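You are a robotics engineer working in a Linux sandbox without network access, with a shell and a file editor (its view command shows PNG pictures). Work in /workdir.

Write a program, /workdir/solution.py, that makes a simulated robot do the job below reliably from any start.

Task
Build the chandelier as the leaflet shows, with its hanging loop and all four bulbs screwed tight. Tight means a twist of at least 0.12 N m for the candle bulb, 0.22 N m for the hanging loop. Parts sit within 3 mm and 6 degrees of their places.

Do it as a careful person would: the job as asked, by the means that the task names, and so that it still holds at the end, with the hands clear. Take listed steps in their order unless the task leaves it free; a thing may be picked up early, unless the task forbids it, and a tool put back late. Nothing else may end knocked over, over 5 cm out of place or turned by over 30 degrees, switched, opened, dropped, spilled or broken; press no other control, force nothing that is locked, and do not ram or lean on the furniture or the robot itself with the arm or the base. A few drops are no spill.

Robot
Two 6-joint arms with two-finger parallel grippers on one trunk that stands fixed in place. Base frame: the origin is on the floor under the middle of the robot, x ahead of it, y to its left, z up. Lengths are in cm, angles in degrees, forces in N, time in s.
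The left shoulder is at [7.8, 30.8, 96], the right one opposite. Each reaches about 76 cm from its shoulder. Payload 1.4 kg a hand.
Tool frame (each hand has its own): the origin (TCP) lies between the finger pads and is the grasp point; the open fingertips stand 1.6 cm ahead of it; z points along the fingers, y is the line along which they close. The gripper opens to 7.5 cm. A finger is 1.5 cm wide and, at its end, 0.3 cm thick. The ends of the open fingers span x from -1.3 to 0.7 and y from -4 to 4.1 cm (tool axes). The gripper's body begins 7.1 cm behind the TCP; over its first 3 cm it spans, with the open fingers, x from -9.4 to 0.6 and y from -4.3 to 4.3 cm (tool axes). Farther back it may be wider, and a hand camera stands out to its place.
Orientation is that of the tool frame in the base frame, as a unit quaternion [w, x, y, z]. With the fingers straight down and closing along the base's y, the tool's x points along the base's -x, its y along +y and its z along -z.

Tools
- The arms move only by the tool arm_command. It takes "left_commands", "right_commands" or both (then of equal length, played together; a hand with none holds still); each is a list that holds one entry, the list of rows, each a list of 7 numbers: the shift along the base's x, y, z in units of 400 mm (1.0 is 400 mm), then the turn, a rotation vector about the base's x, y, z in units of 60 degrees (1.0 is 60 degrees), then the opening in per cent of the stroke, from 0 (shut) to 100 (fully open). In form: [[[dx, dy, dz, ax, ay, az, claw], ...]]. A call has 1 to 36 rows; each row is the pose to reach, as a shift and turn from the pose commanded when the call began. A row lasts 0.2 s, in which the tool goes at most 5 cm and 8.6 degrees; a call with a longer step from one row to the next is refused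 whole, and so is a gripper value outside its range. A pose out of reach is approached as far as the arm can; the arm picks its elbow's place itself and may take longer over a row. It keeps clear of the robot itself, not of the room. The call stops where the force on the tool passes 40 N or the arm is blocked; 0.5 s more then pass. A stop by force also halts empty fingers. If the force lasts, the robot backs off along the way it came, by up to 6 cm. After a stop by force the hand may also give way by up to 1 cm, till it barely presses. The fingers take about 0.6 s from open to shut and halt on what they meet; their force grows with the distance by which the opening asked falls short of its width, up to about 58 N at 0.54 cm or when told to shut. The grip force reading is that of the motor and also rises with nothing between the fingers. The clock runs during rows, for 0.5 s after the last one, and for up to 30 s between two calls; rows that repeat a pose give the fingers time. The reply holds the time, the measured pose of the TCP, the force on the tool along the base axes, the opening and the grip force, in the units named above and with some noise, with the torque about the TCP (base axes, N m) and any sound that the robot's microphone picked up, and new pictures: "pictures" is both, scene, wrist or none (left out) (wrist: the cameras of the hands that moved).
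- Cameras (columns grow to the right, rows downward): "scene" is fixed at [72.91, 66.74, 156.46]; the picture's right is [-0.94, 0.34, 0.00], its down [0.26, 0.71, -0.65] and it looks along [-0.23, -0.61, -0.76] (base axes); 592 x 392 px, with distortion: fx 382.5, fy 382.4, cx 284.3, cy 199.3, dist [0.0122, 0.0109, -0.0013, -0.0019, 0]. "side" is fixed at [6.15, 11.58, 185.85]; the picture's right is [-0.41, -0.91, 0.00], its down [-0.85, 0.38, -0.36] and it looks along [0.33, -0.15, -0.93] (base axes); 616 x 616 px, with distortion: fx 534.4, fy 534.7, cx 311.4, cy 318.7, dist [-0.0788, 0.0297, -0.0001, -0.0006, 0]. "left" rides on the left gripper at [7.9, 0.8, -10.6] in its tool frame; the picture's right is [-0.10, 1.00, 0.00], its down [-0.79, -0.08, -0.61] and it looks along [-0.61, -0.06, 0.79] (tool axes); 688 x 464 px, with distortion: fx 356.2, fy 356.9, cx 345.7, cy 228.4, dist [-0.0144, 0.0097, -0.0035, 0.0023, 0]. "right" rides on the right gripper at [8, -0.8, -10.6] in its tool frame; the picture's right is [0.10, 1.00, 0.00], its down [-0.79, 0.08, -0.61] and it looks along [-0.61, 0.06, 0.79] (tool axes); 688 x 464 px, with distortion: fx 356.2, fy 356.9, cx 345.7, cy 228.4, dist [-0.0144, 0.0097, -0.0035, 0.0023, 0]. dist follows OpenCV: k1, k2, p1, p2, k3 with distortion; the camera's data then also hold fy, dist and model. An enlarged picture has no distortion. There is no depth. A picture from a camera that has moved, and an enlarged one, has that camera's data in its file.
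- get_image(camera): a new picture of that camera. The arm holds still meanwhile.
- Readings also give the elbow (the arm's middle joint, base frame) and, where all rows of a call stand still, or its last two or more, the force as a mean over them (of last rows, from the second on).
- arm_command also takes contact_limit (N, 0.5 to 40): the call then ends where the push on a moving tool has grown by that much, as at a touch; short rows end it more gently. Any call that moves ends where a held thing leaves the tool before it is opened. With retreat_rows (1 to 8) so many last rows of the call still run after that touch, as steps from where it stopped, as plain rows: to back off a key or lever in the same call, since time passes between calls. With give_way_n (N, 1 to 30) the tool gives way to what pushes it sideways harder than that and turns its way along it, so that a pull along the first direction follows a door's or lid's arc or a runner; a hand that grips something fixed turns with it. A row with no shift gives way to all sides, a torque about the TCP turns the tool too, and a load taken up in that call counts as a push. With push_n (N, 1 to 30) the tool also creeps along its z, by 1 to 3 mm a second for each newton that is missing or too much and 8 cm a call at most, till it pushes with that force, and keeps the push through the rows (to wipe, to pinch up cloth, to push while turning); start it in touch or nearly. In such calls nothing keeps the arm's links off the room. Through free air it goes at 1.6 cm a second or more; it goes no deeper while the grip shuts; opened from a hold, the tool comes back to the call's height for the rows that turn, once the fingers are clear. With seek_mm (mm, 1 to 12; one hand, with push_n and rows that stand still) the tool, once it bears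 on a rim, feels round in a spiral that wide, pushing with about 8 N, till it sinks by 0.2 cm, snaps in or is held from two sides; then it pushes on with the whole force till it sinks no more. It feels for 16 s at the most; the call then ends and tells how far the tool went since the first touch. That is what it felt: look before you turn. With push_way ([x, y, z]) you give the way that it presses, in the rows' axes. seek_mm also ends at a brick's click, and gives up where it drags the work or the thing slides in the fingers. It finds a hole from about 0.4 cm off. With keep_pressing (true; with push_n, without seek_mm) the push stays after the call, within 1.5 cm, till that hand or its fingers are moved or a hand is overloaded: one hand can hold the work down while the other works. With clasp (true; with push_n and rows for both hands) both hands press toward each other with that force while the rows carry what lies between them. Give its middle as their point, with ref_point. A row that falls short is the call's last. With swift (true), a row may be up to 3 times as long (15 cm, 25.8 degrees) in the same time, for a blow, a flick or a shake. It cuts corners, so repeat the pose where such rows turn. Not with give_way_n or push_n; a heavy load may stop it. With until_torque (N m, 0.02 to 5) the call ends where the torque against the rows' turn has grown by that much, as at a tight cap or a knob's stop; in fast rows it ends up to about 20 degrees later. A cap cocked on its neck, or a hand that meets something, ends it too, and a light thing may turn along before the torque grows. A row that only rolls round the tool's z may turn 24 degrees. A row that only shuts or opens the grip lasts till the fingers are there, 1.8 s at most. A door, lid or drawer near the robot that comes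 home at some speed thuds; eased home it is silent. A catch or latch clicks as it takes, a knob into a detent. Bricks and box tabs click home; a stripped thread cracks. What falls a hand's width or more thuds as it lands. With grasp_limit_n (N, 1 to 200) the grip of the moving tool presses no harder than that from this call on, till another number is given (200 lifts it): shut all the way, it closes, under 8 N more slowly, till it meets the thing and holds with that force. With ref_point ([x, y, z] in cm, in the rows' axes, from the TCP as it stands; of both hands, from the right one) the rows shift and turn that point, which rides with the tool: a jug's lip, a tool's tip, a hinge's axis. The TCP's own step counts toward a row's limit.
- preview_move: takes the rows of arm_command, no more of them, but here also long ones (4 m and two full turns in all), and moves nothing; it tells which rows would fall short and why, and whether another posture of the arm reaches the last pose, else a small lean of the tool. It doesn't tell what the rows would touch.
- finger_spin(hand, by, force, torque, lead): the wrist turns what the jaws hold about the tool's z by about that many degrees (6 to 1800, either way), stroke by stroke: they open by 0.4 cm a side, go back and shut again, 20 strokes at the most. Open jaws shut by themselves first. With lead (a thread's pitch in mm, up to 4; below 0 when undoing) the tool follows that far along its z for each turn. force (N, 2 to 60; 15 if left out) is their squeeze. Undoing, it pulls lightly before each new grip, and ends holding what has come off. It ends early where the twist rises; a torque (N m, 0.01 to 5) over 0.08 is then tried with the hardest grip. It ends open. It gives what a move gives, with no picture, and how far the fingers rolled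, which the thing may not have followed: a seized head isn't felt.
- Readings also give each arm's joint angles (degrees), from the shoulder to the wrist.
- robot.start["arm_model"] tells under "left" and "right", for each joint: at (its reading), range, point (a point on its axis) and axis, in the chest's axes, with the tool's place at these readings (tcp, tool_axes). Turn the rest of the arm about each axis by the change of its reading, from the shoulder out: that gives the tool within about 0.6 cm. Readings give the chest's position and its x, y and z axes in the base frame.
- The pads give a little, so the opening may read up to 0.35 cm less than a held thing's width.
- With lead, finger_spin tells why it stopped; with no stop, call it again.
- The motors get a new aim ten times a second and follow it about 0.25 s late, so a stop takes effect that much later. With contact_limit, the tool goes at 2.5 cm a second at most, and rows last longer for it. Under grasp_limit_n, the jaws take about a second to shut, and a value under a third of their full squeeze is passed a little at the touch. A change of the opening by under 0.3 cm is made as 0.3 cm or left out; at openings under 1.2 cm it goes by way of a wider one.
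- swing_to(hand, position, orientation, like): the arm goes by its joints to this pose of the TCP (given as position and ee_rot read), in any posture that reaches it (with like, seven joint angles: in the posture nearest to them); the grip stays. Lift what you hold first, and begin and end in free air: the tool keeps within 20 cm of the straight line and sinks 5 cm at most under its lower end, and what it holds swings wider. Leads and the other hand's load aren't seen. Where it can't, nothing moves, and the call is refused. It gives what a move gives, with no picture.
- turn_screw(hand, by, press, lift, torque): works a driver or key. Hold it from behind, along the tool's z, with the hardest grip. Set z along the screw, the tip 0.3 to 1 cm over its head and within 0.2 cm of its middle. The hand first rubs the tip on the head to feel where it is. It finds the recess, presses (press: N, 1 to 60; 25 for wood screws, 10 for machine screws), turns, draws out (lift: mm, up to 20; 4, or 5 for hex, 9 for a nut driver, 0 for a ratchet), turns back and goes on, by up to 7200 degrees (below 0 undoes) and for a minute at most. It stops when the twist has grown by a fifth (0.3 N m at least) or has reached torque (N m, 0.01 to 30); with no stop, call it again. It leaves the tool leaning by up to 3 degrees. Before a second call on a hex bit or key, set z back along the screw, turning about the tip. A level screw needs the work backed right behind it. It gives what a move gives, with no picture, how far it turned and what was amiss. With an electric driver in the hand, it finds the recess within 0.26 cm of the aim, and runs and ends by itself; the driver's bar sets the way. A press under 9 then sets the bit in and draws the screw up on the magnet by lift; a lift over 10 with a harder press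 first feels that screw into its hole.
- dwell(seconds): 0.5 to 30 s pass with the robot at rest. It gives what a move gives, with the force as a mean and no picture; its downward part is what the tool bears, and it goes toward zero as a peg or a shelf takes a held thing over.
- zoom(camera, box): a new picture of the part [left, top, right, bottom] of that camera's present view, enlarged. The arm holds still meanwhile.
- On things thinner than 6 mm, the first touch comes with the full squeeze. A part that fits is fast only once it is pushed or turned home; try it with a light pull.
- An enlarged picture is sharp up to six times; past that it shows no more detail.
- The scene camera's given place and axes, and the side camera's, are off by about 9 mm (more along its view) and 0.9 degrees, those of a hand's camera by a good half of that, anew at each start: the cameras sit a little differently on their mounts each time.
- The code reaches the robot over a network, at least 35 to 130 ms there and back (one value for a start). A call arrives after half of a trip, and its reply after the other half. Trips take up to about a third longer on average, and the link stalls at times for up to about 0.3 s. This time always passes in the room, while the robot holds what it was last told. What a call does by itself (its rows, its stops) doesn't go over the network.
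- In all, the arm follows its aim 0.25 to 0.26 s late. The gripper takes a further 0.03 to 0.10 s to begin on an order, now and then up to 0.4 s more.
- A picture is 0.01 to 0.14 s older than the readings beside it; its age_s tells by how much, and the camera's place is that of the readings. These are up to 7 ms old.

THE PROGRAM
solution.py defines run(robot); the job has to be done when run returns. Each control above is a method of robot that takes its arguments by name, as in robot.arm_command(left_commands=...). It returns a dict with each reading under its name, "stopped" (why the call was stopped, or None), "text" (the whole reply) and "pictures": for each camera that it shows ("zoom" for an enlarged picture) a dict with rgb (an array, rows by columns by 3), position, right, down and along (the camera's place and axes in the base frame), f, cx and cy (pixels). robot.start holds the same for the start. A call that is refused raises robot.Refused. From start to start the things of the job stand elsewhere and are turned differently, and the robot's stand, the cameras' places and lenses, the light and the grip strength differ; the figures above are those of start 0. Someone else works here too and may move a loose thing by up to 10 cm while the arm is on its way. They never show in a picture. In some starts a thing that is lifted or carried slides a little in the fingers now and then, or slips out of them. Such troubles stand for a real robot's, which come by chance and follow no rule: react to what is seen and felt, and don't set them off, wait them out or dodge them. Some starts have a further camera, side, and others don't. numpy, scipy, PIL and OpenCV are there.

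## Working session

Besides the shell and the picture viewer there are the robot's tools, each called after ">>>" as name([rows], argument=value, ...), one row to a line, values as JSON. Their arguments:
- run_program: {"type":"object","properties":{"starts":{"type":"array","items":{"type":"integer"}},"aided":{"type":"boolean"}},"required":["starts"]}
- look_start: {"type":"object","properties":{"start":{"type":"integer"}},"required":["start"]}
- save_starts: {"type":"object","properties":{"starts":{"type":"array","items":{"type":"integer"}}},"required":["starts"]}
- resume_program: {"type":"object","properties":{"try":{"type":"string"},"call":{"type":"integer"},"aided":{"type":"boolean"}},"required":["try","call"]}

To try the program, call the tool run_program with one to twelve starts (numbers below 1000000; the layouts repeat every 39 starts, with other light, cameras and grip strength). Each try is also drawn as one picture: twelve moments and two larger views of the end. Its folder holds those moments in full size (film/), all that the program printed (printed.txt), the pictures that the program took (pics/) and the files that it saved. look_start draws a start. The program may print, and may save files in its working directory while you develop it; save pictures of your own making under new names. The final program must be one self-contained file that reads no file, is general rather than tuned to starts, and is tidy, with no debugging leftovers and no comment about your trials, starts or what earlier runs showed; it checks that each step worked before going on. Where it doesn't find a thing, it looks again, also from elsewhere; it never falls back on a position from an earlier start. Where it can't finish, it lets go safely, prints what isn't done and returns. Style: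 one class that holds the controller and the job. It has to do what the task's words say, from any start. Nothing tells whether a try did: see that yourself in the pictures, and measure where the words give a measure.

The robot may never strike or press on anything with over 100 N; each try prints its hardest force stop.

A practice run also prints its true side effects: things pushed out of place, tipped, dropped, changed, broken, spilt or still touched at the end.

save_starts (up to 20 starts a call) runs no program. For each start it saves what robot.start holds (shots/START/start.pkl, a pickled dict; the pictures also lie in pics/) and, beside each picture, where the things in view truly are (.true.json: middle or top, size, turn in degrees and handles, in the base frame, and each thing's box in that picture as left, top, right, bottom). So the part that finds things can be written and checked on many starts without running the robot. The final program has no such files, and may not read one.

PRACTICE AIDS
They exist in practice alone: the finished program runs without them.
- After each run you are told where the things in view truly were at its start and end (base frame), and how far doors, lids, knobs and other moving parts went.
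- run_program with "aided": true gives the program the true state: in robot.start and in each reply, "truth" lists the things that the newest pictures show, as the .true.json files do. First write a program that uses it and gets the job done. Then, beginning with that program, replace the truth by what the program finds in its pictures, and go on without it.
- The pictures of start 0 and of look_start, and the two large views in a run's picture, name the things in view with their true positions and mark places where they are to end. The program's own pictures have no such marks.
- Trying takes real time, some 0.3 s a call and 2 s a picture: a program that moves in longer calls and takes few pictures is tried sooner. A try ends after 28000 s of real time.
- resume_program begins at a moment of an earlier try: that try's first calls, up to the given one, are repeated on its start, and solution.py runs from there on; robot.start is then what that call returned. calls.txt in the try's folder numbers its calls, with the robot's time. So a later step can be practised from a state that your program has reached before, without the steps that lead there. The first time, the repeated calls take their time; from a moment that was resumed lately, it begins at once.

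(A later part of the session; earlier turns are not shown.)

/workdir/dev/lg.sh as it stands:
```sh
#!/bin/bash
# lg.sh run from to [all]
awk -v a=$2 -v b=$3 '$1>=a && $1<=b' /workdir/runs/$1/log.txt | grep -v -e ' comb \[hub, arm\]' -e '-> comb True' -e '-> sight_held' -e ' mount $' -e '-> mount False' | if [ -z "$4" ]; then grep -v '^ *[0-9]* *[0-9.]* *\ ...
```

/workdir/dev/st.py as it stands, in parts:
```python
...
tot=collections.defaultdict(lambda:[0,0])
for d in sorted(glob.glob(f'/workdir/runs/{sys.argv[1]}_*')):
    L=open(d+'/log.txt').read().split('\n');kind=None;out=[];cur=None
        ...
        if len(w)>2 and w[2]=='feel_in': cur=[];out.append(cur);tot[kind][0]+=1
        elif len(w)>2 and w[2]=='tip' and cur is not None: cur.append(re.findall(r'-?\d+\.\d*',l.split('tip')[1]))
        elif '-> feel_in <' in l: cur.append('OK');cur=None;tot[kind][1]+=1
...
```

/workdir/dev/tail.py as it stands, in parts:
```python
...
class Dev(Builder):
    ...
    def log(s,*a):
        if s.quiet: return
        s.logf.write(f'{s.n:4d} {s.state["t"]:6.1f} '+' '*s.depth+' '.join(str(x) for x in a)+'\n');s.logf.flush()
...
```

>>> run_program(starts=[0,2,4,6,7,8,11,13,16])

```text
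start 0: the program ran to its end; ended at 1162 s after 501 calls; force stops 0; side effects: lamp collar is still touched; lamp loop is still touched; picture: runs/026_start0/film.png
truly, at the start (base frame, cm): chandelier hub middle [36.3, -8.4, 83.2], turned 24.0 degrees; chandelier arm middle [33.5, 20.9, 80.7], turned 90.0 degrees; candle cup middle [61.3, 13.6, 74.8], turned -15.0 degrees; candle sleeve middle [68.5, -33.2, 76.6], turned -89.0 degrees; chandelier arm middle [38.7, 20.9, 80.7], turned 90.0 degrees; candle cup middle [48.0, 45.9, 74.8], turned 95.0 degrees; candle sleeve middle [51.6, -29.0, 76.6], turned -50.0 degrees; chandelier arm middle [43.9, 20.9, 80.7], turned 90.0 degrees; candle cup middle [66.3, -0.5, 74.8], turned 49.0 degrees; candle sleeve middle [36.9, -58.6, 76.6], turned -65.0 degrees; chandelier arm middle [49.1, 20.9, 80.7], turned 90.0 degrees; candle cup middle [43.8, 4.5, 74.8], turned -42.0 degrees; candle sleeve middle [58.5, -37.4, 76.6], turned 82.0 degrees; hub cover middle [36.7, -43.9, 75.5], turned -35.0 degrees; oak column middle [36.8, -19.1, 77.9], turned 99.0 degrees; brass collar middle [60.1, -22.1, 74.8], turned 79.0 degrees
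truly, at the end (base frame, cm): chandelier hub middle [34.7, -5.5, 83.2], turned 11.0 degrees; chandelier arm middle [33.1, 2.3, 80.1], turned 102.0 degrees; candle cup middle [61.3, 13.6, 74.8], turned -15.0 degrees; candle sleeve middle [68.5, -33.2, 76.6], turned -89.0 degrees; chandelier arm middle [42.4, -3.8, 80.1], turned 13.0 degrees; candle cup middle [48.0, 45.9, 74.8], turned 95.0 degrees; candle sleeve middle [51.6, -29.0, 76.6], turned -50.0 degrees; chandelier arm middle [36.2, -13.2, 80.1], turned -80.0 degrees; candle cup middle [66.3, -0.5, 74.8], turned 49.0 degrees; candle sleeve middle [36.9, -58.6, 76.6], turned -65.0 degrees; chandelier arm middle [26.9, -7.1, 80.1], turned -167.0 degrees; candle cup middle [38.4, 40.4, 74.8], turned 107.0 degrees; candle sleeve middle [58.5, -37.4, 76.6], turned 82.0 degrees; hub cover middle [34.7, -5.5, 80.3], turned -86.0 degrees; oak column middle [34.8, -5.5, 85.7], turned -75.0 degrees; brass collar middle [34.7, -5.4, 90.4], turned 101.0 degrees
Setback: the hanging loop is not tight on its seat.
Setback: the fingers have missed the hanging loop.
Setback: the fingers have missed the hanging loop.
Setback: the fingers have missed the hanging loop.
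Traceback (most recent call last):
  File "solution.py", line 2138, in persist
    self.recover()
    ~~~~~~~~~~~~^^
  File "solution.py", line 2265, in _rec
    if s.setbacks>3: raise RuntimeError('dev abort')
                     ^^^^^^^^^^^^^^^^^^^^^^^^^^^^^^^
RuntimeError: dev abort
calls 501 cpu 128 MB 363 seated 8

start 2: the program ran to its end; ended at 1137 s after 487 calls; force stops 0; side effects: none; picture: runs/026_start2/film.png
truly, at the start (base frame, cm): chandelier hub middle [53.1, 5.6, 83.2], turned 177.0 degrees; chandelier arm middle [23.5, 20.9, 80.7], turned 90.0 degrees; candle cup middle [45.2, 37.6, 74.8], turned 89.0 degrees; candle sleeve middle [37.3, -7.5, 76.6], turned -144.0 degrees; chandelier arm middle [28.7, 20.9, 80.7], turned 90.0 degrees; candle cup middle [39.9, 6.0, 74.8], turned 85.0 degrees; candle sleeve middle [58.5, -29.6, 76.6], turned -19.0 degrees; chandelier arm middle [33.9, 20.9, 80.7], turned 90.0 degrees; candle cup middle [32.9, 44.0, 74.8], turned 38.0 degrees; candle sleeve middle [25.4, -41.0, 76.6], turned 172.0 degrees; chandelier arm middle [39.1, 20.9, 80.7], turned 90.0 degrees; candle cup middle [45.7, -23.1, 74.8], turned -68.0 degrees; candle sleeve middle [62.1, -23.0, 76.6], turned -171.0 degrees; hub cover middle [23.9, -51.6, 75.5], turned 104.0 degrees; oak column middle [39.9, -31.5, 77.9], turned -6.0 degrees; brass collar middle [36.5, -23.4, 74.8], turned 124.0 degrees
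truly, at the end (base frame, cm): chandelier hub middle [30.8, 2.1, 83.2], turned 49.0 degrees; chandelier arm middle [36.0, 8.1, 80.1], turned 50.0 degrees; candle cup middle [45.2, 37.6, 74.8], turned 89.0 degrees; candle sleeve middle [48.8, -31.6, 76.6], turned 36.0 degrees; chandelier arm middle [24.8, 7.3, 80.1], turned 139.0 degrees; candle cup middle [48.9, 26.2, 74.8], turned -140.0 degrees; candle sleeve middle [58.5, -29.6, 76.6], turned -19.0 degrees; chandelier arm middle [36.9, -3.0, 80.1], turned -39.0 degrees; candle cup middle [32.9, 44.0, 74.8], turned 38.0 degrees; candle sleeve middle [25.4, -41.0, 76.6], turned 172.0 degrees; chandelier arm middle [25.6, -3.9, 80.1], turned -131.0 degrees; candle cup middle [45.7, -23.1, 74.8], turned -68.0 degrees; candle sleeve middle [62.1, -23.0, 76.6], turned -171.0 degrees; hub cover middle [30.8, 2.1, 80.3], turned 76.0 degrees; oak column middle [30.8, 2.1, 85.7], turned -67.0 degrees; brass collar middle [30.8, 2.2, 90.4], turned -51.0 degrees
Setback: the fingers have missed the hanging loop.
Setback: the hanging loop does not show on its thread.
Setback: the fingers have missed the hanging loop.
Setback: the chandelier is not where it stood.
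Traceback (most recent call last):
  File "solution.py", line 2138, in persist
    self.recover()
    ~~~~~~~~~~~~^^
  File "solution.py", line 2265, in _rec
    if s.setbacks>3: raise RuntimeError('dev abort')
                     ^^^^^^^^^^^^^^^^^^^^^^^^^^^^^^^
RuntimeError: dev abort
calls 487 cpu 160 MB 363 seated 8

start 4: the program ran to its end; ended at 0 s after 1 calls; force stops 0; side effects: none; picture: runs/026_start4/film.png
truly, at the start (base frame, cm): chandelier hub middle [56.2, -1.4, 83.2], turned -27.0 degrees; chandelier arm middle [28.5, 20.9, 80.7], turned 90.0 degrees; candle cup middle [44.5, 41.3, 74.8], turned -164.0 degrees; candle sleeve middle [38.3, 4.8, 76.6], turned -49.0 degrees; chandelier arm middle [33.7, 20.9, 80.7], turned 90.0 degrees; candle cup middle [28.0, 1.6, 74.8], turned 34.0 degrees; candle sleeve middle [50.6, -12.4, 76.6], turned 5.0 degrees; chandelier arm middle [38.9, 20.9, 80.7], turned 90.0 degrees; candle cup middle [61.0, 28.2, 74.8], turned -159.0 degrees; candle sleeve middle [67.0, -22.5, 76.6], turned -131.0 degrees; chandelier arm middle [44.1, 20.9, 80.7], turned 90.0 degrees; candle cup middle [56.7, 12.8, 74.8], turned 17.0 degrees; candle sleeve middle [44.9, -31.3, 76.6], turned -165.0 degrees; hub cover middle [35.6, -43.6, 75.5], turned 73.0 degrees; oak column middle [25.4, -18.4, 77.9], turned -18.0 degrees; brass collar middle [61.1, -16.8, 74.8], turned 80.0 degrees
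truly, at the end (base frame, cm): chandelier hub middle [56.2, -1.4, 83.2], turned -27.0 degrees; chandelier arm middle [28.5, 20.9, 80.7], turned 90.0 degrees; candle cup middle [44.5, 41.3, 74.8], turned -164.0 degrees; candle sleeve middle [38.3, 4.8, 76.6], turned -49.0 degrees; chandelier arm middle [33.7, 20.9, 80.7], turned 90.0 degrees; candle cup middle [28.0, 1.6, 74.8], turned 34.0 degrees; candle sleeve middle [50.6, -12.4, 76.6], turned 5.0 degrees; chandelier arm middle [38.9, 20.9, 80.7], turned 90.0 degrees; candle cup middle [61.0, 28.2, 74.8], turned -159.0 degrees; candle sleeve middle [67.0, -22.5, 76.6], turned -131.0 degrees; chandelier arm middle [44.1, 20.9, 80.7], turned 90.0 degrees; candle cup middle [56.7, 12.8, 74.8], turned 17.0 degrees; candle sleeve middle [44.9, -31.3, 76.6], turned -165.0 degrees; hub cover middle [35.6, -43.6, 75.5], turned 73.0 degrees; oak column middle [25.4, -18.4, 77.9], turned -18.0 degrees; brass collar middle [61.1, -16.8, 74.8], turned 80.0 degrees
Traceback (most recent call last):
Refused: 100.13333333333334 is not a number from 0 to 100
calls 0 cpu 1 MB 108 seated 0

start 6: the program ran to its end; ended at 1227 s after 536 calls; force stops 0; side effects: lamp loop is still touched; picture: runs/026_start6/film.png
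truly, at the start (base frame, cm): chandelier hub middle [47.5, 3.7, 83.2], turned 33.0 degrees; chandelier arm middle [28.5, 20.9, 80.7], turned 90.0 degrees; candle cup middle [61.6, 15.3, 74.8], turned 66.0 degrees; candle sleeve middle [59.5, 0.2, 76.6], turned -65.0 degrees; chandelier arm middle [33.7, 20.9, 80.7], turned 90.0 degrees; candle cup middle [34.1, 41.4, 74.8], turned 4.0 degrees; candle sleeve middle [42.3, -33.6, 76.6], turned -24.0 degrees; chandelier arm middle [38.9, 20.9, 80.7], turned 90.0 degrees; candle cup middle [45.4, 35.5, 74.8], turned 51.0 degrees; candle sleeve middle [54.0, -21.4, 76.6], turned 28.0 degrees; chandelier arm middle [44.1, 20.9, 80.7], turned 90.0 degrees; candle cup middle [57.6, 38.4, 74.8], turned -121.0 degrees; candle sleeve middle [54.2, -6.5, 76.6], turned -86.0 degrees; hub cover middle [55.5, -51.6, 75.5], turned 134.0 degrees; oak column middle [64.1, -36.6, 77.9], turned 22.0 degrees; brass collar middle [43.5, -42.1, 74.8], turned -29.0 degrees
truly, at the end (base frame, cm): chandelier hub middle [29.3, -0.8, 83.2], turned 5.0 degrees; chandelier arm middle [30.1, -8.7, 80.1], turned -84.0 degrees; candle cup middle [61.6, 15.3, 74.8], turned 66.0 degrees; candle sleeve middle [59.5, 0.2, 76.6], turned -65.0 degrees; chandelier arm middle [37.2, 0.1, 80.1], turned 8.0 degrees; candle cup middle [34.1, 41.4, 74.8], turned 4.0 degrees; candle sleeve middle [42.3, -33.6, 76.6], turned -24.0 degrees; chandelier arm middle [21.5, -1.7, 80.1], turned -173.0 degrees; candle cup middle [45.4, 35.5, 74.8], turned 51.0 degrees; candle sleeve middle [54.0, -21.4, 76.6], turned 28.0 degrees; chandelier arm middle [28.4, 7.0, 80.1], turned 98.0 degrees; candle cup middle [57.6, 38.4, 74.8], turned -121.0 degrees; candle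 sleeve middle [54.2, -6.5, 76.6], turned -86.0 degrees; hub cover middle [29.3, -0.9, 80.3], turned -111.0 degrees; oak column middle [29.3, -0.9, 85.7], turned -7.0 degrees; brass collar middle [29.3, -0.8, 90.4], turned 149.0 degrees
Setback: the hub is not where it was.
Setback: the hanging loop is not tight on its seat.
Setback: the hanging loop does not show on its thread.
Setback: the fingers have missed the hanging loop.
Setback: the fingers have missed the hanging loop.
Traceback (most recent call last):
  File "solution.py", line 2138, in persist
    self.recover()
    ~~~~~~~~~~~~^^
  File "solution.py", line 2265, in _rec
    if s.setbacks>3: raise RuntimeError('dev abort')
                     ^^^^^^^^^^^^^^^^^^^^^^^^^^^^^^^
RuntimeError: dev abort
calls 536 cpu 143 MB 369 seated 8

start 7: the program ran to its end; ended at 1718 s after 677 calls; force stops 0; side effects: none; picture: runs/026_start7/film.png
truly, at the start (base frame, cm): chandelier hub middle [28.1, -6.1, 83.2], turned 81.0 degrees; chandelier arm middle [23.5, 25.9, 80.7], turned 90.0 degrees; candle cup middle [39.8, 41.9, 74.8], turned 70.0 degrees; candle sleeve middle [38.4, -38.9, 76.6], turned 104.0 degrees; chandelier arm middle [28.7, 25.9, 80.7], turned 90.0 degrees; candle cup middle [29.4, 38.1, 74.8], turned -69.0 degrees; candle sleeve middle [45.0, -21.5, 76.6], turned 46.0 degrees; chandelier arm middle [33.9, 25.9, 80.7], turned 90.0 degrees; candle cup middle [45.4, 12.7, 74.8], turned 70.0 degrees; candle sleeve middle [58.6, -23.9, 76.6], turned 10.0 degrees; chandelier arm middle [39.1, 25.9, 80.7], turned 90.0 degrees; candle cup middle [48.3, 26.5, 74.8], turned 48.0 degrees; candle sleeve middle [38.6, -16.9, 76.6], turned 150.0 degrees; hub cover middle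 [24.0, -41.5, 75.5], turned -180.0 degrees; oak column middle [38.0, 7.2, 77.9], turned -12.0 degrees; brass collar middle [50.7, -9.8, 74.8], turned -47.0 degrees
truly, at the end (base frame, cm): chandelier hub middle [30.4, -2.8, 83.2], turned 157.0 degrees; chandelier arm middle [27.5, -10.2, 80.1], turned -111.0 degrees; candle cup middle [39.8, 41.9, 74.8], turned 70.0 degrees; candle sleeve middle [38.4, -38.9, 76.6], turned 104.0 degrees; chandelier arm middle [33.3, 4.6, 80.1], turned 69.0 degrees; candle cup middle [29.4, 38.1, 74.8], turned -69.0 degrees; candle sleeve middle [45.0, -21.5, 76.6], turned 46.0 degrees; chandelier arm middle [23.0, 0.1, 80.1], turned 159.0 degrees; candle cup middle [45.4, 12.7, 74.8], turned 70.0 degrees; candle sleeve middle [58.6, -23.9, 76.6], turned 10.0 degrees; chandelier arm middle [37.7, -5.9, 80.1], turned -23.0 degrees; candle cup middle [48.3, 26.5, 74.8], turned 48.0 degrees; candle sleeve middle [38.5, -17.2, 76.6], turned 153.0 degrees; hub cover middle [30.4, -2.7, 80.3], turned -59.0 degrees; oak column middle [30.3, -2.7, 85.7], turned 166.0 degrees; brass collar middle [30.4, -2.8, 90.4], turned 91.0 degrees
Setback: the hanging loop is not tight on its seat.
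Setback: the hanging loop does not show on its thread.
Setback: the fingers have missed the hanging loop.
Setback: the hanging loop is not tight on its seat.
Traceback (most recent call last):
  File "solution.py", line 2138, in persist
    self.recover()
    ~~~~~~~~~~~~^^
  File "solution.py", line 2265, in _rec
    if s.setbacks>3: raise RuntimeError('dev abort')
                     ^^^^^^^^^^^^^^^^^^^^^^^^^^^^^^^
RuntimeError: dev abort
calls 677 cpu 176 MB 363 seated 8

start 8: the program ran to its end; ended at 843 s after 470 calls; force stops 0; side effects: none; picture: runs/026_start8/film.png
truly, at the start (base frame, cm): chandelier hub middle [38.0, -4.2, 83.2], turned 6.0 degrees; chandelier arm middle [33.5, 15.9, 80.7], turned 90.0 degrees; candle cup middle [59.9, 28.1, 74.8], turned -93.0 degrees; candle sleeve middle [64.2, -9.7, 76.6], turned 40.0 degrees; chandelier arm middle [38.7, 15.9, 80.7], turned 90.0 degrees; candle cup middle [58.0, 19.0, 74.8], turned 68.0 degrees; candle sleeve middle [64.2, -39.1, 76.6], turned -15.0 degrees; chandelier arm middle [43.9, 15.9, 80.7], turned 90.0 degrees; candle cup middle [46.5, 38.4, 74.8], turned 137.0 degrees; candle sleeve middle [56.9, -27.0, 76.6], turned 92.0 degrees; chandelier arm middle [49.1, 15.9, 80.7], turned 90.0 degrees; candle cup middle [65.3, 10.3, 74.8], turned 153.0 degrees; candle sleeve middle [54.6, -52.4, 76.6], turned 56.0 degrees; hub cover middle [42.6, -58.3, 75.5], turned 52.0 degrees; oak column middle [54.8, -12.9, 77.9], turned -137.0 degrees; brass collar middle [63.0, -53.7, 74.8], turned 29.0 degrees
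truly, at the end (base frame, cm): chandelier hub middle [37.8, -5.0, 83.2], turned 42.0 degrees; chandelier arm middle [43.1, -10.9, 80.1], turned -48.0 degrees; candle cup middle [59.9, 28.1, 74.8], turned -93.0 degrees; candle sleeve middle [64.2, -9.7, 76.6], turned 40.0 degrees; chandelier arm middle [31.9, -10.4, 80.1], turned -138.0 degrees; candle cup middle [58.0, 19.0, 74.8], turned 68.0 degrees; candle sleeve middle [64.2, -39.1, 76.6], turned -15.0 degrees; chandelier arm middle [43.7, 0.2, 80.1], turned 42.0 degrees; candle cup middle [46.5, 38.4, 74.8], turned 137.0 degrees; candle sleeve middle [56.9, -27.0, 76.6], turned 92.0 degrees; chandelier arm middle [32.5, 0.8, 80.1], turned 132.0 degrees; candle cup middle [65.3, 10.3, 74.8], turned 153.0 degrees; candle sleeve middle [54.6, -52.4, 76.6], turned 56.0 degrees; hub cover middle [37.8, -5.1, 80.3], turned 65.0 degrees; oak column middle [37.8, -5.0, 85.7], turned -139.0 degrees; brass collar middle [37.7, -5.0, 90.4], turned 79.0 degrees
Setback: the brass collar does not go onto its seat.
Setback: the hanging loop does not go onto its seat.
Setback: the seat of the hanging loop is not where it was.
Setback: the chandelier is not where it stood.
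Setback: the chandelier is not where it stood.
Traceback (most recent call last):
  File "solution.py", line 2138, in persist
    self.recover()
    ~~~~~~~~~~~~^^
  File "solution.py", line 2265, in _rec
    if s.setbacks>3: raise RuntimeError('dev abort')
                     ^^^^^^^^^^^^^^^^^^^^^^^^^^^^^^^
RuntimeError: dev abort
calls 470 cpu 135 MB 363 seated 7

start 11: the program ran to its end; ended at 1442 s after 635 calls; force stops 0; side effects: none; picture: runs/026_start11/film.png
truly, at the start (base frame, cm): chandelier hub middle [44.6, 8.0, 83.2], turned -15.0 degrees; chandelier arm middle [28.5, 35.9, 80.7], turned 90.0 degrees; candle cup middle [60.2, 45.0, 74.8], turned 9.0 degrees; candle sleeve middle [61.4, 6.9, 76.6], turned 130.0 degrees; chandelier arm middle [33.7, 35.9, 80.7], turned 90.0 degrees; candle cup middle [34.5, 51.8, 74.8], turned -16.0 degrees; candle sleeve middle [41.3, -4.0, 76.6], turned 174.0 degrees; chandelier arm middle [38.9, 35.9, 80.7], turned 90.0 degrees; candle cup middle [58.6, 27.6, 74.8], turned 50.0 degrees; candle sleeve middle [33.2, -39.4, 76.6], turned 120.0 degrees; chandelier arm middle [44.1, 35.9, 80.7], turned 90.0 degrees; candle cup middle [61.0, 16.1, 74.8], turned -174.0 degrees; candle sleeve middle [55.0, 13.1, 76.6], turned -90.0 degrees; hub cover middle [49.8, -27.7, 75.5], turned 100.0 degrees; oak column middle [26.9, 8.9, 77.9], turned -112.0 degrees; brass collar middle [39.0, -21.9, 74.8], turned -65.0 degrees
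truly, at the end (base frame, cm): chandelier hub middle [30.3, 13.4, 83.2], turned -72.0 degrees; chandelier arm middle [22.8, 10.8, 80.1], turned -161.0 degrees; candle cup middle [60.2, 45.0, 74.8], turned 9.0 degrees; candle sleeve middle [61.4, 6.9, 76.6], turned 130.0 degrees; chandelier arm middle [37.8, 16.0, 80.1], turned 20.0 degrees; candle cup middle [34.5, 51.8, 74.8], turned -16.0 degrees; candle sleeve middle [41.3, -4.0, 76.6], turned 174.0 degrees; chandelier arm middle [32.9, 5.9, 80.1], turned -70.0 degrees; candle cup middle [58.6, 27.6, 74.8], turned 50.0 degrees; candle sleeve middle [33.2, -39.4, 76.6], turned 120.0 degrees; chandelier arm middle [27.8, 20.9, 80.1], turned 108.0 degrees; candle cup middle [61.0, 16.1, 74.8], turned -174.0 degrees; candle sleeve middle [55.0, 13.1, 76.6], turned -90.0 degrees; hub cover middle [30.2, 13.4, 80.3], turned 102.0 degrees; oak column middle [30.3, 13.3, 85.7], turned 98.0 degrees; brass collar middle [30.3, 13.4, 90.4], turned -143.0 degrees
Setback: the hanging loop is not tight on its seat.
Setback: the hanging loop does not show on its thread.
Setback: the fingers have missed the hanging loop.
Setback: the fingers have missed the hanging loop.
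Traceback (most recent call last):
  File "solution.py", line 2138, in persist
    self.recover()
    ~~~~~~~~~~~~^^
  File "solution.py", line 2265, in _rec
    if s.setbacks>3: raise RuntimeError('dev abort')
                     ^^^^^^^^^^^^^^^^^^^^^^^^^^^^^^^
RuntimeError: dev abort
calls 635 cpu 128 MB 369 seated 8

start 13: the program ran to its end; ended at 1389 s after 590 calls; force stops 0; side effects: none; picture: runs/026_start13/film.png
truly, at the start (base frame, cm): chandelier hub middle [48.0, -4.0, 83.2], turned -17.0 degrees; chandelier arm middle [23.5, 15.9, 80.7], turned 90.0 degrees; candle cup middle [61.2, 25.9, 74.8], turned -160.0 degrees; candle sleeve middle [37.1, -6.8, 76.6], turned 150.0 degrees; chandelier arm middle [28.7, 15.9, 80.7], turned 90.0 degrees; candle cup middle [48.1, 24.4, 74.8], turned 125.0 degrees; candle sleeve middle [52.3, -29.6, 76.6], turned 41.0 degrees; chandelier arm middle [33.9, 15.9, 80.7], turned 90.0 degrees; candle cup middle [33.0, 30.6, 74.8], turned -129.0 degrees; candle sleeve middle [68.2, -45.7, 76.6], turned 117.0 degrees; chandelier arm middle [39.1, 15.9, 80.7], turned 90.0 degrees; candle cup middle [59.0, 9.5, 74.8], turned 178.0 degrees; candle sleeve middle [59.0, -18.0, 76.6], turned 32.0 degrees; hub cover middle [49.7, -59.8, 75.5], turned 157.0 degrees; oak column middle [54.1, -39.4, 77.9], turned 67.0 degrees; brass collar middle [44.7, -22.6, 74.8], turned 28.0 degrees
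truly, at the end (base frame, cm): chandelier hub middle [29.8, -4.6, 83.2], turned -65.0 degrees; chandelier arm middle [26.4, 2.5, 80.1], turned 116.0 degrees; candle cup middle [61.2, 25.9, 74.8], turned -160.0 degrees; candle sleeve middle [41.1, -30.5, 76.6], turned 120.0 degrees; chandelier arm middle [22.7, -8.0, 80.1], turned -154.0 degrees; candle cup middle [48.1, 24.4, 74.8], turned 125.0 degrees; candle sleeve middle [52.3, -29.6, 76.6], turned 41.0 degrees; chandelier arm middle [37.1, -1.4, 80.1], turned 23.0 degrees; candle cup middle [33.0, 30.6, 74.8], turned -129.0 degrees; candle sleeve middle [68.2, -45.7, 76.6], turned 117.0 degrees; chandelier arm middle [33.1, -11.8, 80.1], turned -66.0 degrees; candle cup middle [59.0, 9.5, 74.8], turned 178.0 degrees; candle sleeve middle [59.0, -18.0, 76.6], turned 32.0 degrees; hub cover middle [29.9, -4.7, 80.3], turned -164.0 degrees; oak column middle [29.9, -4.6, 85.7], turned 4.0 degrees; brass collar middle [29.8, -4.6, 90.4], turned -119.0 degrees
Setback: the right arm was stopped: stopped in row 5 (right hand): the held thing left the tool; the commanded pose is now the measured one.
Setback: the fingers have missed the hanging loop.
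Setback: the right arm was stopped: stopped in row 15 (right hand): the arm was blocked (hand on something outside); the commanded pose is now the measured one.
Setback: the chandelier is not where it stood.
Setback: the chandelier is not where it stood.
Traceback (most recent call last):
  File "solution.py", line 2138, in persist
    self.recover()
    ~~~~~~~~~~~~^^
  File "solution.py", line 2265, in _rec
    if s.setbacks>3: raise RuntimeError('dev abort')
                     ^^^^^^^^^^^^^^^^^^^^^^^^^^^^^^^
RuntimeError: dev abort
calls 590 cpu 159 MB 363 seated 8

start 16: the program ran to its end; ended at 1149 s after 491 calls; force stops 0; side effects: none; picture: runs/026_start16/film.png
truly, at the start (base frame, cm): chandelier hub middle [52.4, 7.1, 83.2], turned 125.0 degrees; chandelier arm middle [33.5, 25.9, 80.7], turned 90.0 degrees; candle cup middle [43.2, 40.3, 74.8], turned -65.0 degrees; candle sleeve middle [50.9, -18.5, 76.6], turned 62.0 degrees; chandelier arm middle [38.7, 25.9, 80.7], turned 90.0 degrees; candle cup middle [52.3, 43.6, 74.8], turned -81.0 degrees; candle sleeve middle [62.7, -8.8, 76.6], turned -57.0 degrees; chandelier arm middle [43.9, 25.9, 80.7], turned 90.0 degrees; candle cup middle [61.5, 32.5, 74.8], turned 179.0 degrees; candle sleeve middle [51.1, -28.0, 76.6], turned 125.0 degrees; chandelier arm middle [49.1, 25.9, 80.7], turned 90.0 degrees; candle cup middle [71.5, 32.0, 74.8], turned -178.0 degrees; candle sleeve middle [33.3, -37.8, 76.6], turned -77.0 degrees; hub cover middle [49.2, -49.6, 75.5], turned -140.0 degrees; oak column middle [67.5, 2.0, 77.9], turned 15.0 degrees; brass collar middle [64.7, -39.1, 74.8], turned 82.0 degrees
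truly, at the end (base frame, cm): chandelier hub middle [44.9, 4.3, 83.2], turned 169.0 degrees; chandelier arm middle [37.1, 5.8, 80.1], turned 170.0 degrees; candle cup middle [43.2, 40.3, 74.8], turned -65.0 degrees; candle sleeve middle [50.9, -18.5, 76.6], turned 62.0 degrees; chandelier arm middle [46.3, 12.1, 80.1], turned 80.0 degrees; candle cup middle [52.3, 43.6, 74.8], turned -81.0 degrees; candle sleeve middle [62.7, -8.8, 76.6], turned -57.0 degrees; chandelier arm middle [52.7, 2.8, 80.1], turned -11.0 degrees; candle cup middle [61.5, 32.5, 74.8], turned 179.0 degrees; candle sleeve middle [51.1, -28.0, 76.6], turned 125.0 degrees; chandelier arm middle [43.5, -3.5, 80.1], turned -99.0 degrees; candle cup middle [71.5, 32.0, 74.8], turned -178.0 degrees; candle sleeve middle [33.3, -37.8, 76.6], turned -77.0 degrees; hub cover middle [44.9, 4.4, 80.3], turned -61.0 degrees; oak column middle [44.9, 4.4, 85.7], turned 72.0 degrees; brass collar middle [44.9, 4.4, 90.4], turned 140.0 degrees
Setback: the hanging loop is not tight on its seat.
Setback: the hanging loop does not show on its thread.
Setback: the fingers have missed the hanging loop.
Setback: the fingers have missed the hanging loop.
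Traceback (most recent call last):
  File "solution.py", line 2138, in persist
    self.recover()
    ~~~~~~~~~~~~^^
  File "solution.py", line 2265, in _rec
    if s.setbacks>3: raise RuntimeError('dev abort')
                     ^^^^^^^^^^^^^^^^^^^^^^^^^^^^^^^
RuntimeError: dev abort
calls 491 cpu 150 MB 362 seated 8
```

```bash
cd /workdir; grep -n -m1 ' screw' runs/026_start0/log.txt; n=$(grep -m1 ' screw' runs/026_start0/log.txt | awk '{print $1}'); W=210 dev/lg.sh 026_start0 $((n-3)) $((n+45)) all | cut -c1-210
```

```text
549: 296  601.6   screw loop@[37.77 -0.47 94.5 ]
 293 595.9 . r 8 [38.07 -.82 100.75] miss [.18 -.03 .11 .25 -.52 .33] [-. -. -3.] op 5.27
 293 595.9 finish
 293 595.9 inspect
 294 595.9 fit sight_base .63 share .33 [-.08 .07 .02 .06 -.23 -.16]
 294 595.9 fit height_of .67 share 1.00 [.01 -.03 .37 -.16 -.04 -.62]
 294 595.9 -> height_of .37 
 295 601.6 . r 22 [35.97 -.55 102.32] miss [.05 .01 . -.07 .12 .06] [1. -1. -.] op 5.27
 296 601.6 fit sight_base .56 share .19 [.27 -.09 -.06 -.08 -.39 .23]
 296 601.6 fit height_of .57 share 1.00 [-.02 -.02 .54 -.2 .2 -.34]
 296 601.6 -> height_of .54 
 296 601.6 -> inspect .54 cpu 1.1
 296 601.6 screw loop@[37.77 -.47 94.5]
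 296 601.6 -> choose_strokes {cost=3.65 hand=left tilt=8.00 opening=5.54 low=200.00 high=435.00 entry=315.00} 
 297 607.2 . r 22 [16.89 -42.13 104.52] miss [.12 -.04 .19 -.1 -.08 .17] [3. -. 4.] op 5.27
 298 612.6 . l 22 [37.7 -.24 97.1] miss [-.02 .18 -.46 .64 .58 .14] [-8. 10. -4.] op 5.58
 299 612.6 fit sight_base .66 share .58 [-.1 -.04 .05 -.03 -.06 .03]
 299 612.6 fit height_of .63 share 1.00 [. .03 .59 .23 .49 -.31]
 299 612.6 -> height_of .59 
 300 615.3 . l 8 [37.6 -.38 93.27] miss [-.01 .03 .17 .32 .1 .04] [5. -4. 2.] op 5.58
 301 618.5 . l 13 [37.57 -.66 93.14] miss [.02 -.12 .06 .32 -.31 -.12] [4. -5. 1.] op 5.58
 302 620.4 -> grip 2.78 
 303 630.8 . l 31 [37.9 -.41 93.03] miss [.26 .1 .08 .19 -.02 .54] F[-. -. -2.64] [2. -4. 3.] op 2.78
 303 630.8 -> twist -.12 
 304 631.8 -> grip 5.58 
 305 638.1 . l 29 [37.54 -.64 93.11] miss [.02 -.08 .17 .07 -.47 -.31] [8. -9. 3.] op 5.58
 306 640.1 -> grip 2.78 
 307 648.2 . l 30 [37.99 -.42 93.06] miss [.36 .1 .25 -.1 -.76 .39] F[-. -. -2.64] [6. -6. 5.] op 2.78
 307 648.2 -> twist -.20 
 308 649.2 -> grip 5.50 
 309 655.6 . l 29 [37.24 -.41 92.93] miss [-.28 .15 .1 .16 .31 -.03] [-5. 4. -2.] op 5.5
 310 657.5 -> grip 2.78 
 311 666.8 . l 29 [38.05 -.38 92.86] miss [.42 .14 .17 .42 -.2 .81] F[-. -. -2.64] [6. -6. 5.] op 2.78
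 311 666.8 -> twist -.30 
 312 667.8 -> grip 5.58 
 313 674.1 . l 29 [37.51 -.53 92.67] miss [-. .03 -.02 .2 -.16 .04] [1. -1. -.] op 5.58
 314 676.1 -> grip 2.77 
 315 684.9 . l 29 [37.8 -.44 92.52] miss [.16 .07 -.04 .37 .01 .45] F[-. -. -2.64] [-3. 2. -.] op 2.77
 315 684.9 -> twist .24 
 316 685.9 -> grip 5.57 
 317 692.3 . l 29 [37.48 -.59 92.62] miss [-.03 -.03 .06 .13 -.05 -.43] [7. -7. 2.] op 5.57
 318 694.2 -> grip 2.78 
 319 703.4 . l 29 [38. -.39 92.48] miss [.36 .13 -.02 .42 -.2 .81] F[-. -. -2.64] [5. -4. 3.] op 2.77
 319 703.4 -> twist -.18 
 320 704.3 -> grip 5.57 
 321 710.7 . l 29 [37.39 -.53 92.48] miss [-.12 .03 -.02 .26 .3 -.18] [-1. 1. -2.] op 5.57
 322 712.9 -> grip 2.77 
 323 719.2 . l 29 [37.9 -.34 92.43] miss [.26 .18 -.08 .75 -.04 .79] F[-. -. -2.64] [-4. 5. -1.] op 2.77
 323 719.2 -> twist .33 
 324 720.2 -> grip 5.56 
 325 726.6 . l 29 [37.55 -.69 92.51] miss [.04 -.13 .02 -.1 -.33 -.24] [4. -4. .] op 5.56
 326 728.5 -> grip 2.77 
 327 738.1 . l 29 [37.91 -.34 92.48] miss [.27 .18 -.03 .66 -.03 1.38] F[-. -. -2.64] [3. -4. 2.] op 2.75
 327 738.1 -> twist -.12 
 328 739.0 -> grip 5.54 
 329 745.4 . l 29 [37.54 -.55 92.52] miss [.03 .01 .02 .01 .02 .12] [3. -3. -.] op 5.54
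 330 747.4 -> grip 2.75 
 331 754.9 . l 29 [37.91 -.37 92.46] miss [.28 .15 -.04 .35 -.19 1.51] F[-. -. -2.64] [2. -2. 2.] op 2.74
 331 754.9 -> twist .02 
 332 755.9 -> grip 5.53 
 333 762.2 . l 29 [37.51 -.58 92.55] miss [-. -.02 .05 -.11 -.01 .15] [6. -7. 2.] op 5.53
 334 764.2 -> grip 2.74 
 335 770.6 . l 29 [37.3 -.4 92.53] miss [-.36 .09 .01 .11 1.73 4.37] F[-. -. -2.64] [5. -8. 5.] op 2.78
 335 770.6 -> twist .38 
 336 771.5 -> grip 5.50 
 337 777.9 . l 29 [37.44 -.54 92.43] miss [-.08 .03 -.07 .19 .05 -.1] [-2. 1. -2.] op 5.5
 338 779.8 -> grip 2.86 
 339 781.0 ! stopped in row 3 (left hand): the torque grew by the amount asked; the commanded pose is now the measured one stopped in row 3 (left hand): the torque grew by the amount asked; the commanded pose i
 339 781.0 . l 30 [37.36 -.51 92.55] miss [-.35 .46 -.01 4.08 -5.74 -173.96] F[-. -. -2.64] [3. -. 1.] op 2.81
 339 781.0 -> twist .39 
 340 781.7 . l 1 [37.39 -.45 92.58] miss [.03 .06 .04 -.09 -.13 -.01] F[. . .] [3. -3. 1.] op 2.81
 341 782.7 -> grip 5.51 
```

View /workdir/runs/026_start0/film.png

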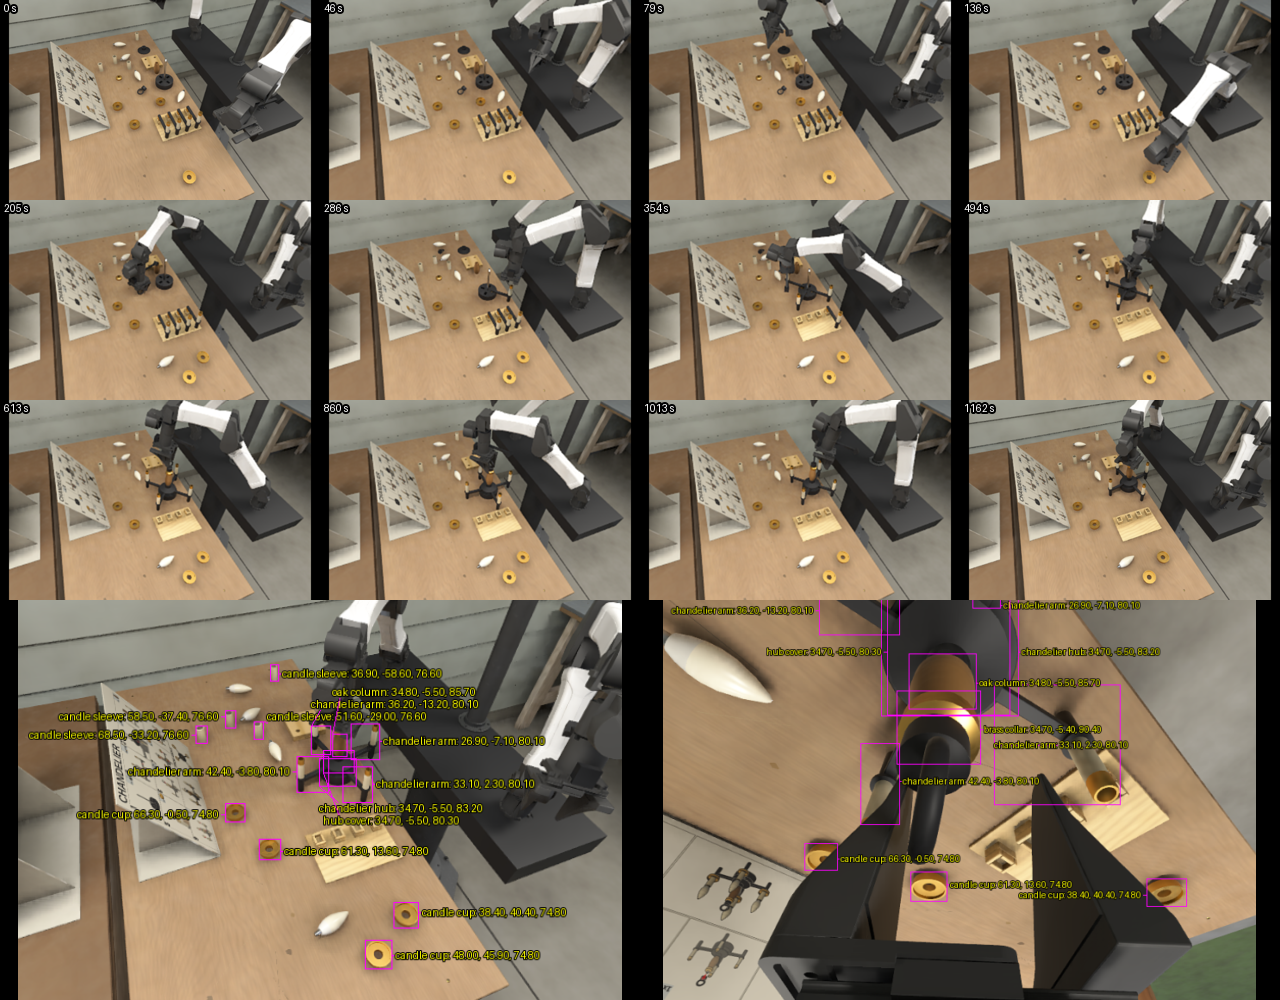

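```bash
cd /workdir/dev; cat > sw.py <<'E'
"strokes of screwing: sw.py run-glob"
import sys,glob,re
for d in sorted(glob.glob(f'/workdir/runs/{sys.argv[1]}')):
    print('==',d.split('/')[-1]);out=None
    for l in open(d+'/log.txt'):
        w=l.split()
        if len(w)<3: continue
        if w[2]=='screw': out=[w[0],w[3][:4]];g=None
        elif out is not None:
            if 'choose_strokes' in l: out.append(re.sub(r'\.00|cost=\S+ |opening=\S+ |hand=','',l[l.index('{'):l.index('}')+1]))
            elif '-> height_of' in l: out.append('h'+w[-1])
            elif '-> grip' in l and float(w[4])<4.3: out.append('|'+w[4])
            elif w[2]=='!': out.append('S')
            elif w[2]=='.' and 'F[' in l and int(w[4])>1: v=re.findall(r'-?\d+\.\d*',l.split('miss')[1]);out.append(f'{float(v[5]):.0f}')
            elif '-> twist' in l: out.append(f't{float(w[4])*100:.0f}')
            elif '-> screw' in l: print(' '.join(out+w[4:7]));out=None
E
python sw.py '026_start*' | cut -c1-620
```

```text
== 026_start0
296 loop {left tilt=8 low=200 high=435 entry=315} h0.59 |2.78 1 t-12 |2.78 0 t-20 |2.78 1 t-30 |2.77 0 t24 |2.78 1 t-18 |2.77 1 t33 |2.77 1 t-12 |2.75 2 t2 |2.74 4 t38 |2.86 S -174 t39 |2.83 S 45 t-7 |2.90 4 t51 |2.78 S 146 t-3 |3.77 S 154 t-4 False cpu 1.4
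370 loop {left tilt=0 low=200 high=435 entry=425} h0.05 |2.76 6 t124 |2.92 S 35 t1 |0.00 SETBACK the fingers
395 loop {left tilt=0 low=195 high=435 entry=425} |2.69 S 49 t-26 |2.78 S 160 t13 |3.54 2 t16 |3.10 S 141 t6 |3.58 3 t25 |0.00 SETBACK the fingers
485 loop {right tilt=0 low=285 high=525 entry=510} |3.65 S 138 t-11 |3.71 S 80 t12 |0.50 SETBACK the fingers
== 026_start11
271 loop {left tilt=0 low=205 high=445 entry=225} h0.74 |2.76 0 t-12 |2.76 0 t-6 |2.79 1 t-21 |2.79 1 t-8 |2.76 1 t-3 |2.79 1 t-1 |2.79 1 t-20 |2.76 1 t-2 |2.76 3 t28 |2.82 S 135 t-1 |3.75 S 18 t2 |2.79 S 158 t4 |2.73 3 t36 |2.76 S 174 t12 |2.76 2 t27 False cpu 1.4
406 loop {left tilt=0 low=205 high=445 entry=275} SETBACK the hanging
465 loop {left tilt=0 low=205 high=445 entry=260} |3.57 S 110 t26 |3.12 S 64 t-0 |2.76 S 134 t-5 |2.70 S 170 t10 |2.70 S 170 t7 |2.70 4 t37 |0.00 SETBACK the fingers
558 loop {left tilt=0 low=205 high=445 entry=250} |2.76 4 t49 |2.79 S 147 t-12 |3.72 S 116 t-15 |3.12 S 39 t7 |2.76 S 158 t18 |2.70 S 179 t15 |2.73 2 t32 |2.76 3 t58 |2.91 S 143 t2 |3.75 S 114 t-0 |3.06 S 62 t1 |2.76 S 127 t12 |2.73 3 t31 |2.76 S 173 t9 |2.70 2 t23 |0.00 SETBACK the fingers
== 026_start13
321 loop {right tilt=0 low=285 high=525 entry=510} h0.49 |2.77 1 t8 |2.74 1 t-10 |2.66 1 t-8 |2.74 1 t-8 |2.74 1 t-13 |2.70 1 t-7 |2.70 1 t-12 |2.66 2 t13 |2.70 S 125 t10 |2.74 S 60 t30 |0.00 SETBACK the fingers
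456 loop {right tilt=8 low=60 high=135 entry=95} |3.53 0 t-20 |3.71 0 t-5 |3.71 0 t-9 |3.71 1 t-15 |3.71 0 t-14 |3.20 1 t-4 |3.71 1 t-8 |3.71 1 t-7 |3.67 1 t0 |3.67 1 t-7 |3.24 S 1 t-1 |3.67 1 t-10 |3.67 1 t-14 |3.67 1 t-9 |3.67 S 2 t-7 |3.28 1 t3 |3.64 1 t8 |3.67 1 t4 |3.67 1 t3 |3.67 1 t-0 |3.28 S 2 t-2 |3.64 S 3 t7 |3.60 2 t32 |3.64 2 t15 |3.64 S 3 t7 |3.38 2 t29 |3.64 S 3 t-2 |3.60 2 t31 False cpu 1.4
== 026_start16
318 loop {left tilt=0 low=205 high=445 entry=435} h0.62 |2.77 0 t-23 |2.77 0 t-38 |2.77 1 t-12 |2.77 1 t-14 |2.77 1 t-6 |2.77 1 t2 |2.77 0 t-24 |2.77 1 t4 |2.69 3 t24 |2.69 S -178 t20 |2.69 5 t63 |2.96 S -173 t25 |2.96 S 47 t1 |2.96 S 157 t-1 |2.77 S 142 t0 False cpu 1.3
407 loop {left tilt=0 low=205 high=445 entry=430} SETBACK the hanging
412 loop {left tilt=0 low=205 high=445 entry=430} |2.77 S 2 t-0 |0.00 SETBACK the fingers
484 loop {left tilt=0 low=205 high=445 entry=430} |0.00 SETBACK the fingers
== 026_start2
300 loop {right tilt=0 low=285 high=525 entry=300} h0.73 |2.76 0 t-14 |2.74 0 t-15 |2.69 0 t-5 |2.76 0 t-12 |2.76 0 t-19 |2.76 1 t-3 |2.76 1 t-2 |2.76 2 t8 |2.69 S 132 t7 |2.74 S 27 t20 |0.00 SETBACK the fingers
406 loop {right tilt=0 low=285 high=525 entry=305} SETBACK the hanging
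469 loop {right tilt=0 low=285 high=525 entry=300} |0.00 SETBACK the fingers
== 026_start4
== 026_start6
300 loop {left tilt=0 low=195 high=435 entry=420} h0.63 |2.76 1 t-28 |2.76 1 t-19 |2.76 1 t-11 |2.76 1 t3 |2.76 2 t-9 |2.76 1 t21 |2.76 1 t7 |2.76 1 t-8 |2.76 3 t42 |2.76 S 171 t23 |2.87 S 9 t19 |2.97 S 146 t-6 |2.69 S 114 t-0 |2.66 S 83 t10 |3.11 S 131 t-2 |3.53 2 t61 False cpu 1.2
442 loop {right tilt=0 low=290 high=530 entry=305} SETBACK the hanging
453 loop {right tilt=0 low=290 high=530 entry=310} |2.76 S 100 t11 |2.76 4 t32 |0.00 SETBACK the fingers
526 loop {right tilt=0 low=295 high=530 entry=515} |2.94 5 t34 |0.00 SETBACK the fingers
== 026_start7
303 loop {right tilt=0 low=285 high=525 entry=300} h0.73 |2.77 1 t-16 |2.73 0 t-16 |2.71 1 t-11 |2.75 0 t-8 |2.75 0 t-19 |2.68 1 t-28 |2.68 S 11 t12 |2.68 2 t47 |2.68 S 107 t4 |2.75 3 t33 |2.77 6 t33 |2.73 S -176 t7 |2.73 3 t42 False cpu 1.2
430 loop {left tilt=0 low=190 high=430 entry=415} SETBACK the hanging
491 loop {left tilt=0 low=190 high=430 entry=415} |3.74 3 t5 |2.68 S -174 t3 |2.73 S 167 t11 |2.71 S -176 t26 |2.75 S -176 t22 |2.73 S 173 t10 |2.75 2 t16 |2.66 S 61 t5 |0.00 SETBACK the fingers
593 loop {right tilt=0 low=285 high=525 entry=510} |2.88 4 t57 |2.90 6 t39 |2.84 7 t66 |2.97 S 141 t-3 |3.74 S 41 t22 |2.73 S 147 t14 |2.75 3 t47 |2.75 S 175 t8 |2.75 3 t40 |2.71 S 179 t20 |2.75 4 t40 |2.79 6 t43 |2.79 8 t48 |2.86 8 t47 |2.79 9 t54 |2.77 9 t34 False cpu 1.4
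== 026_start8
```

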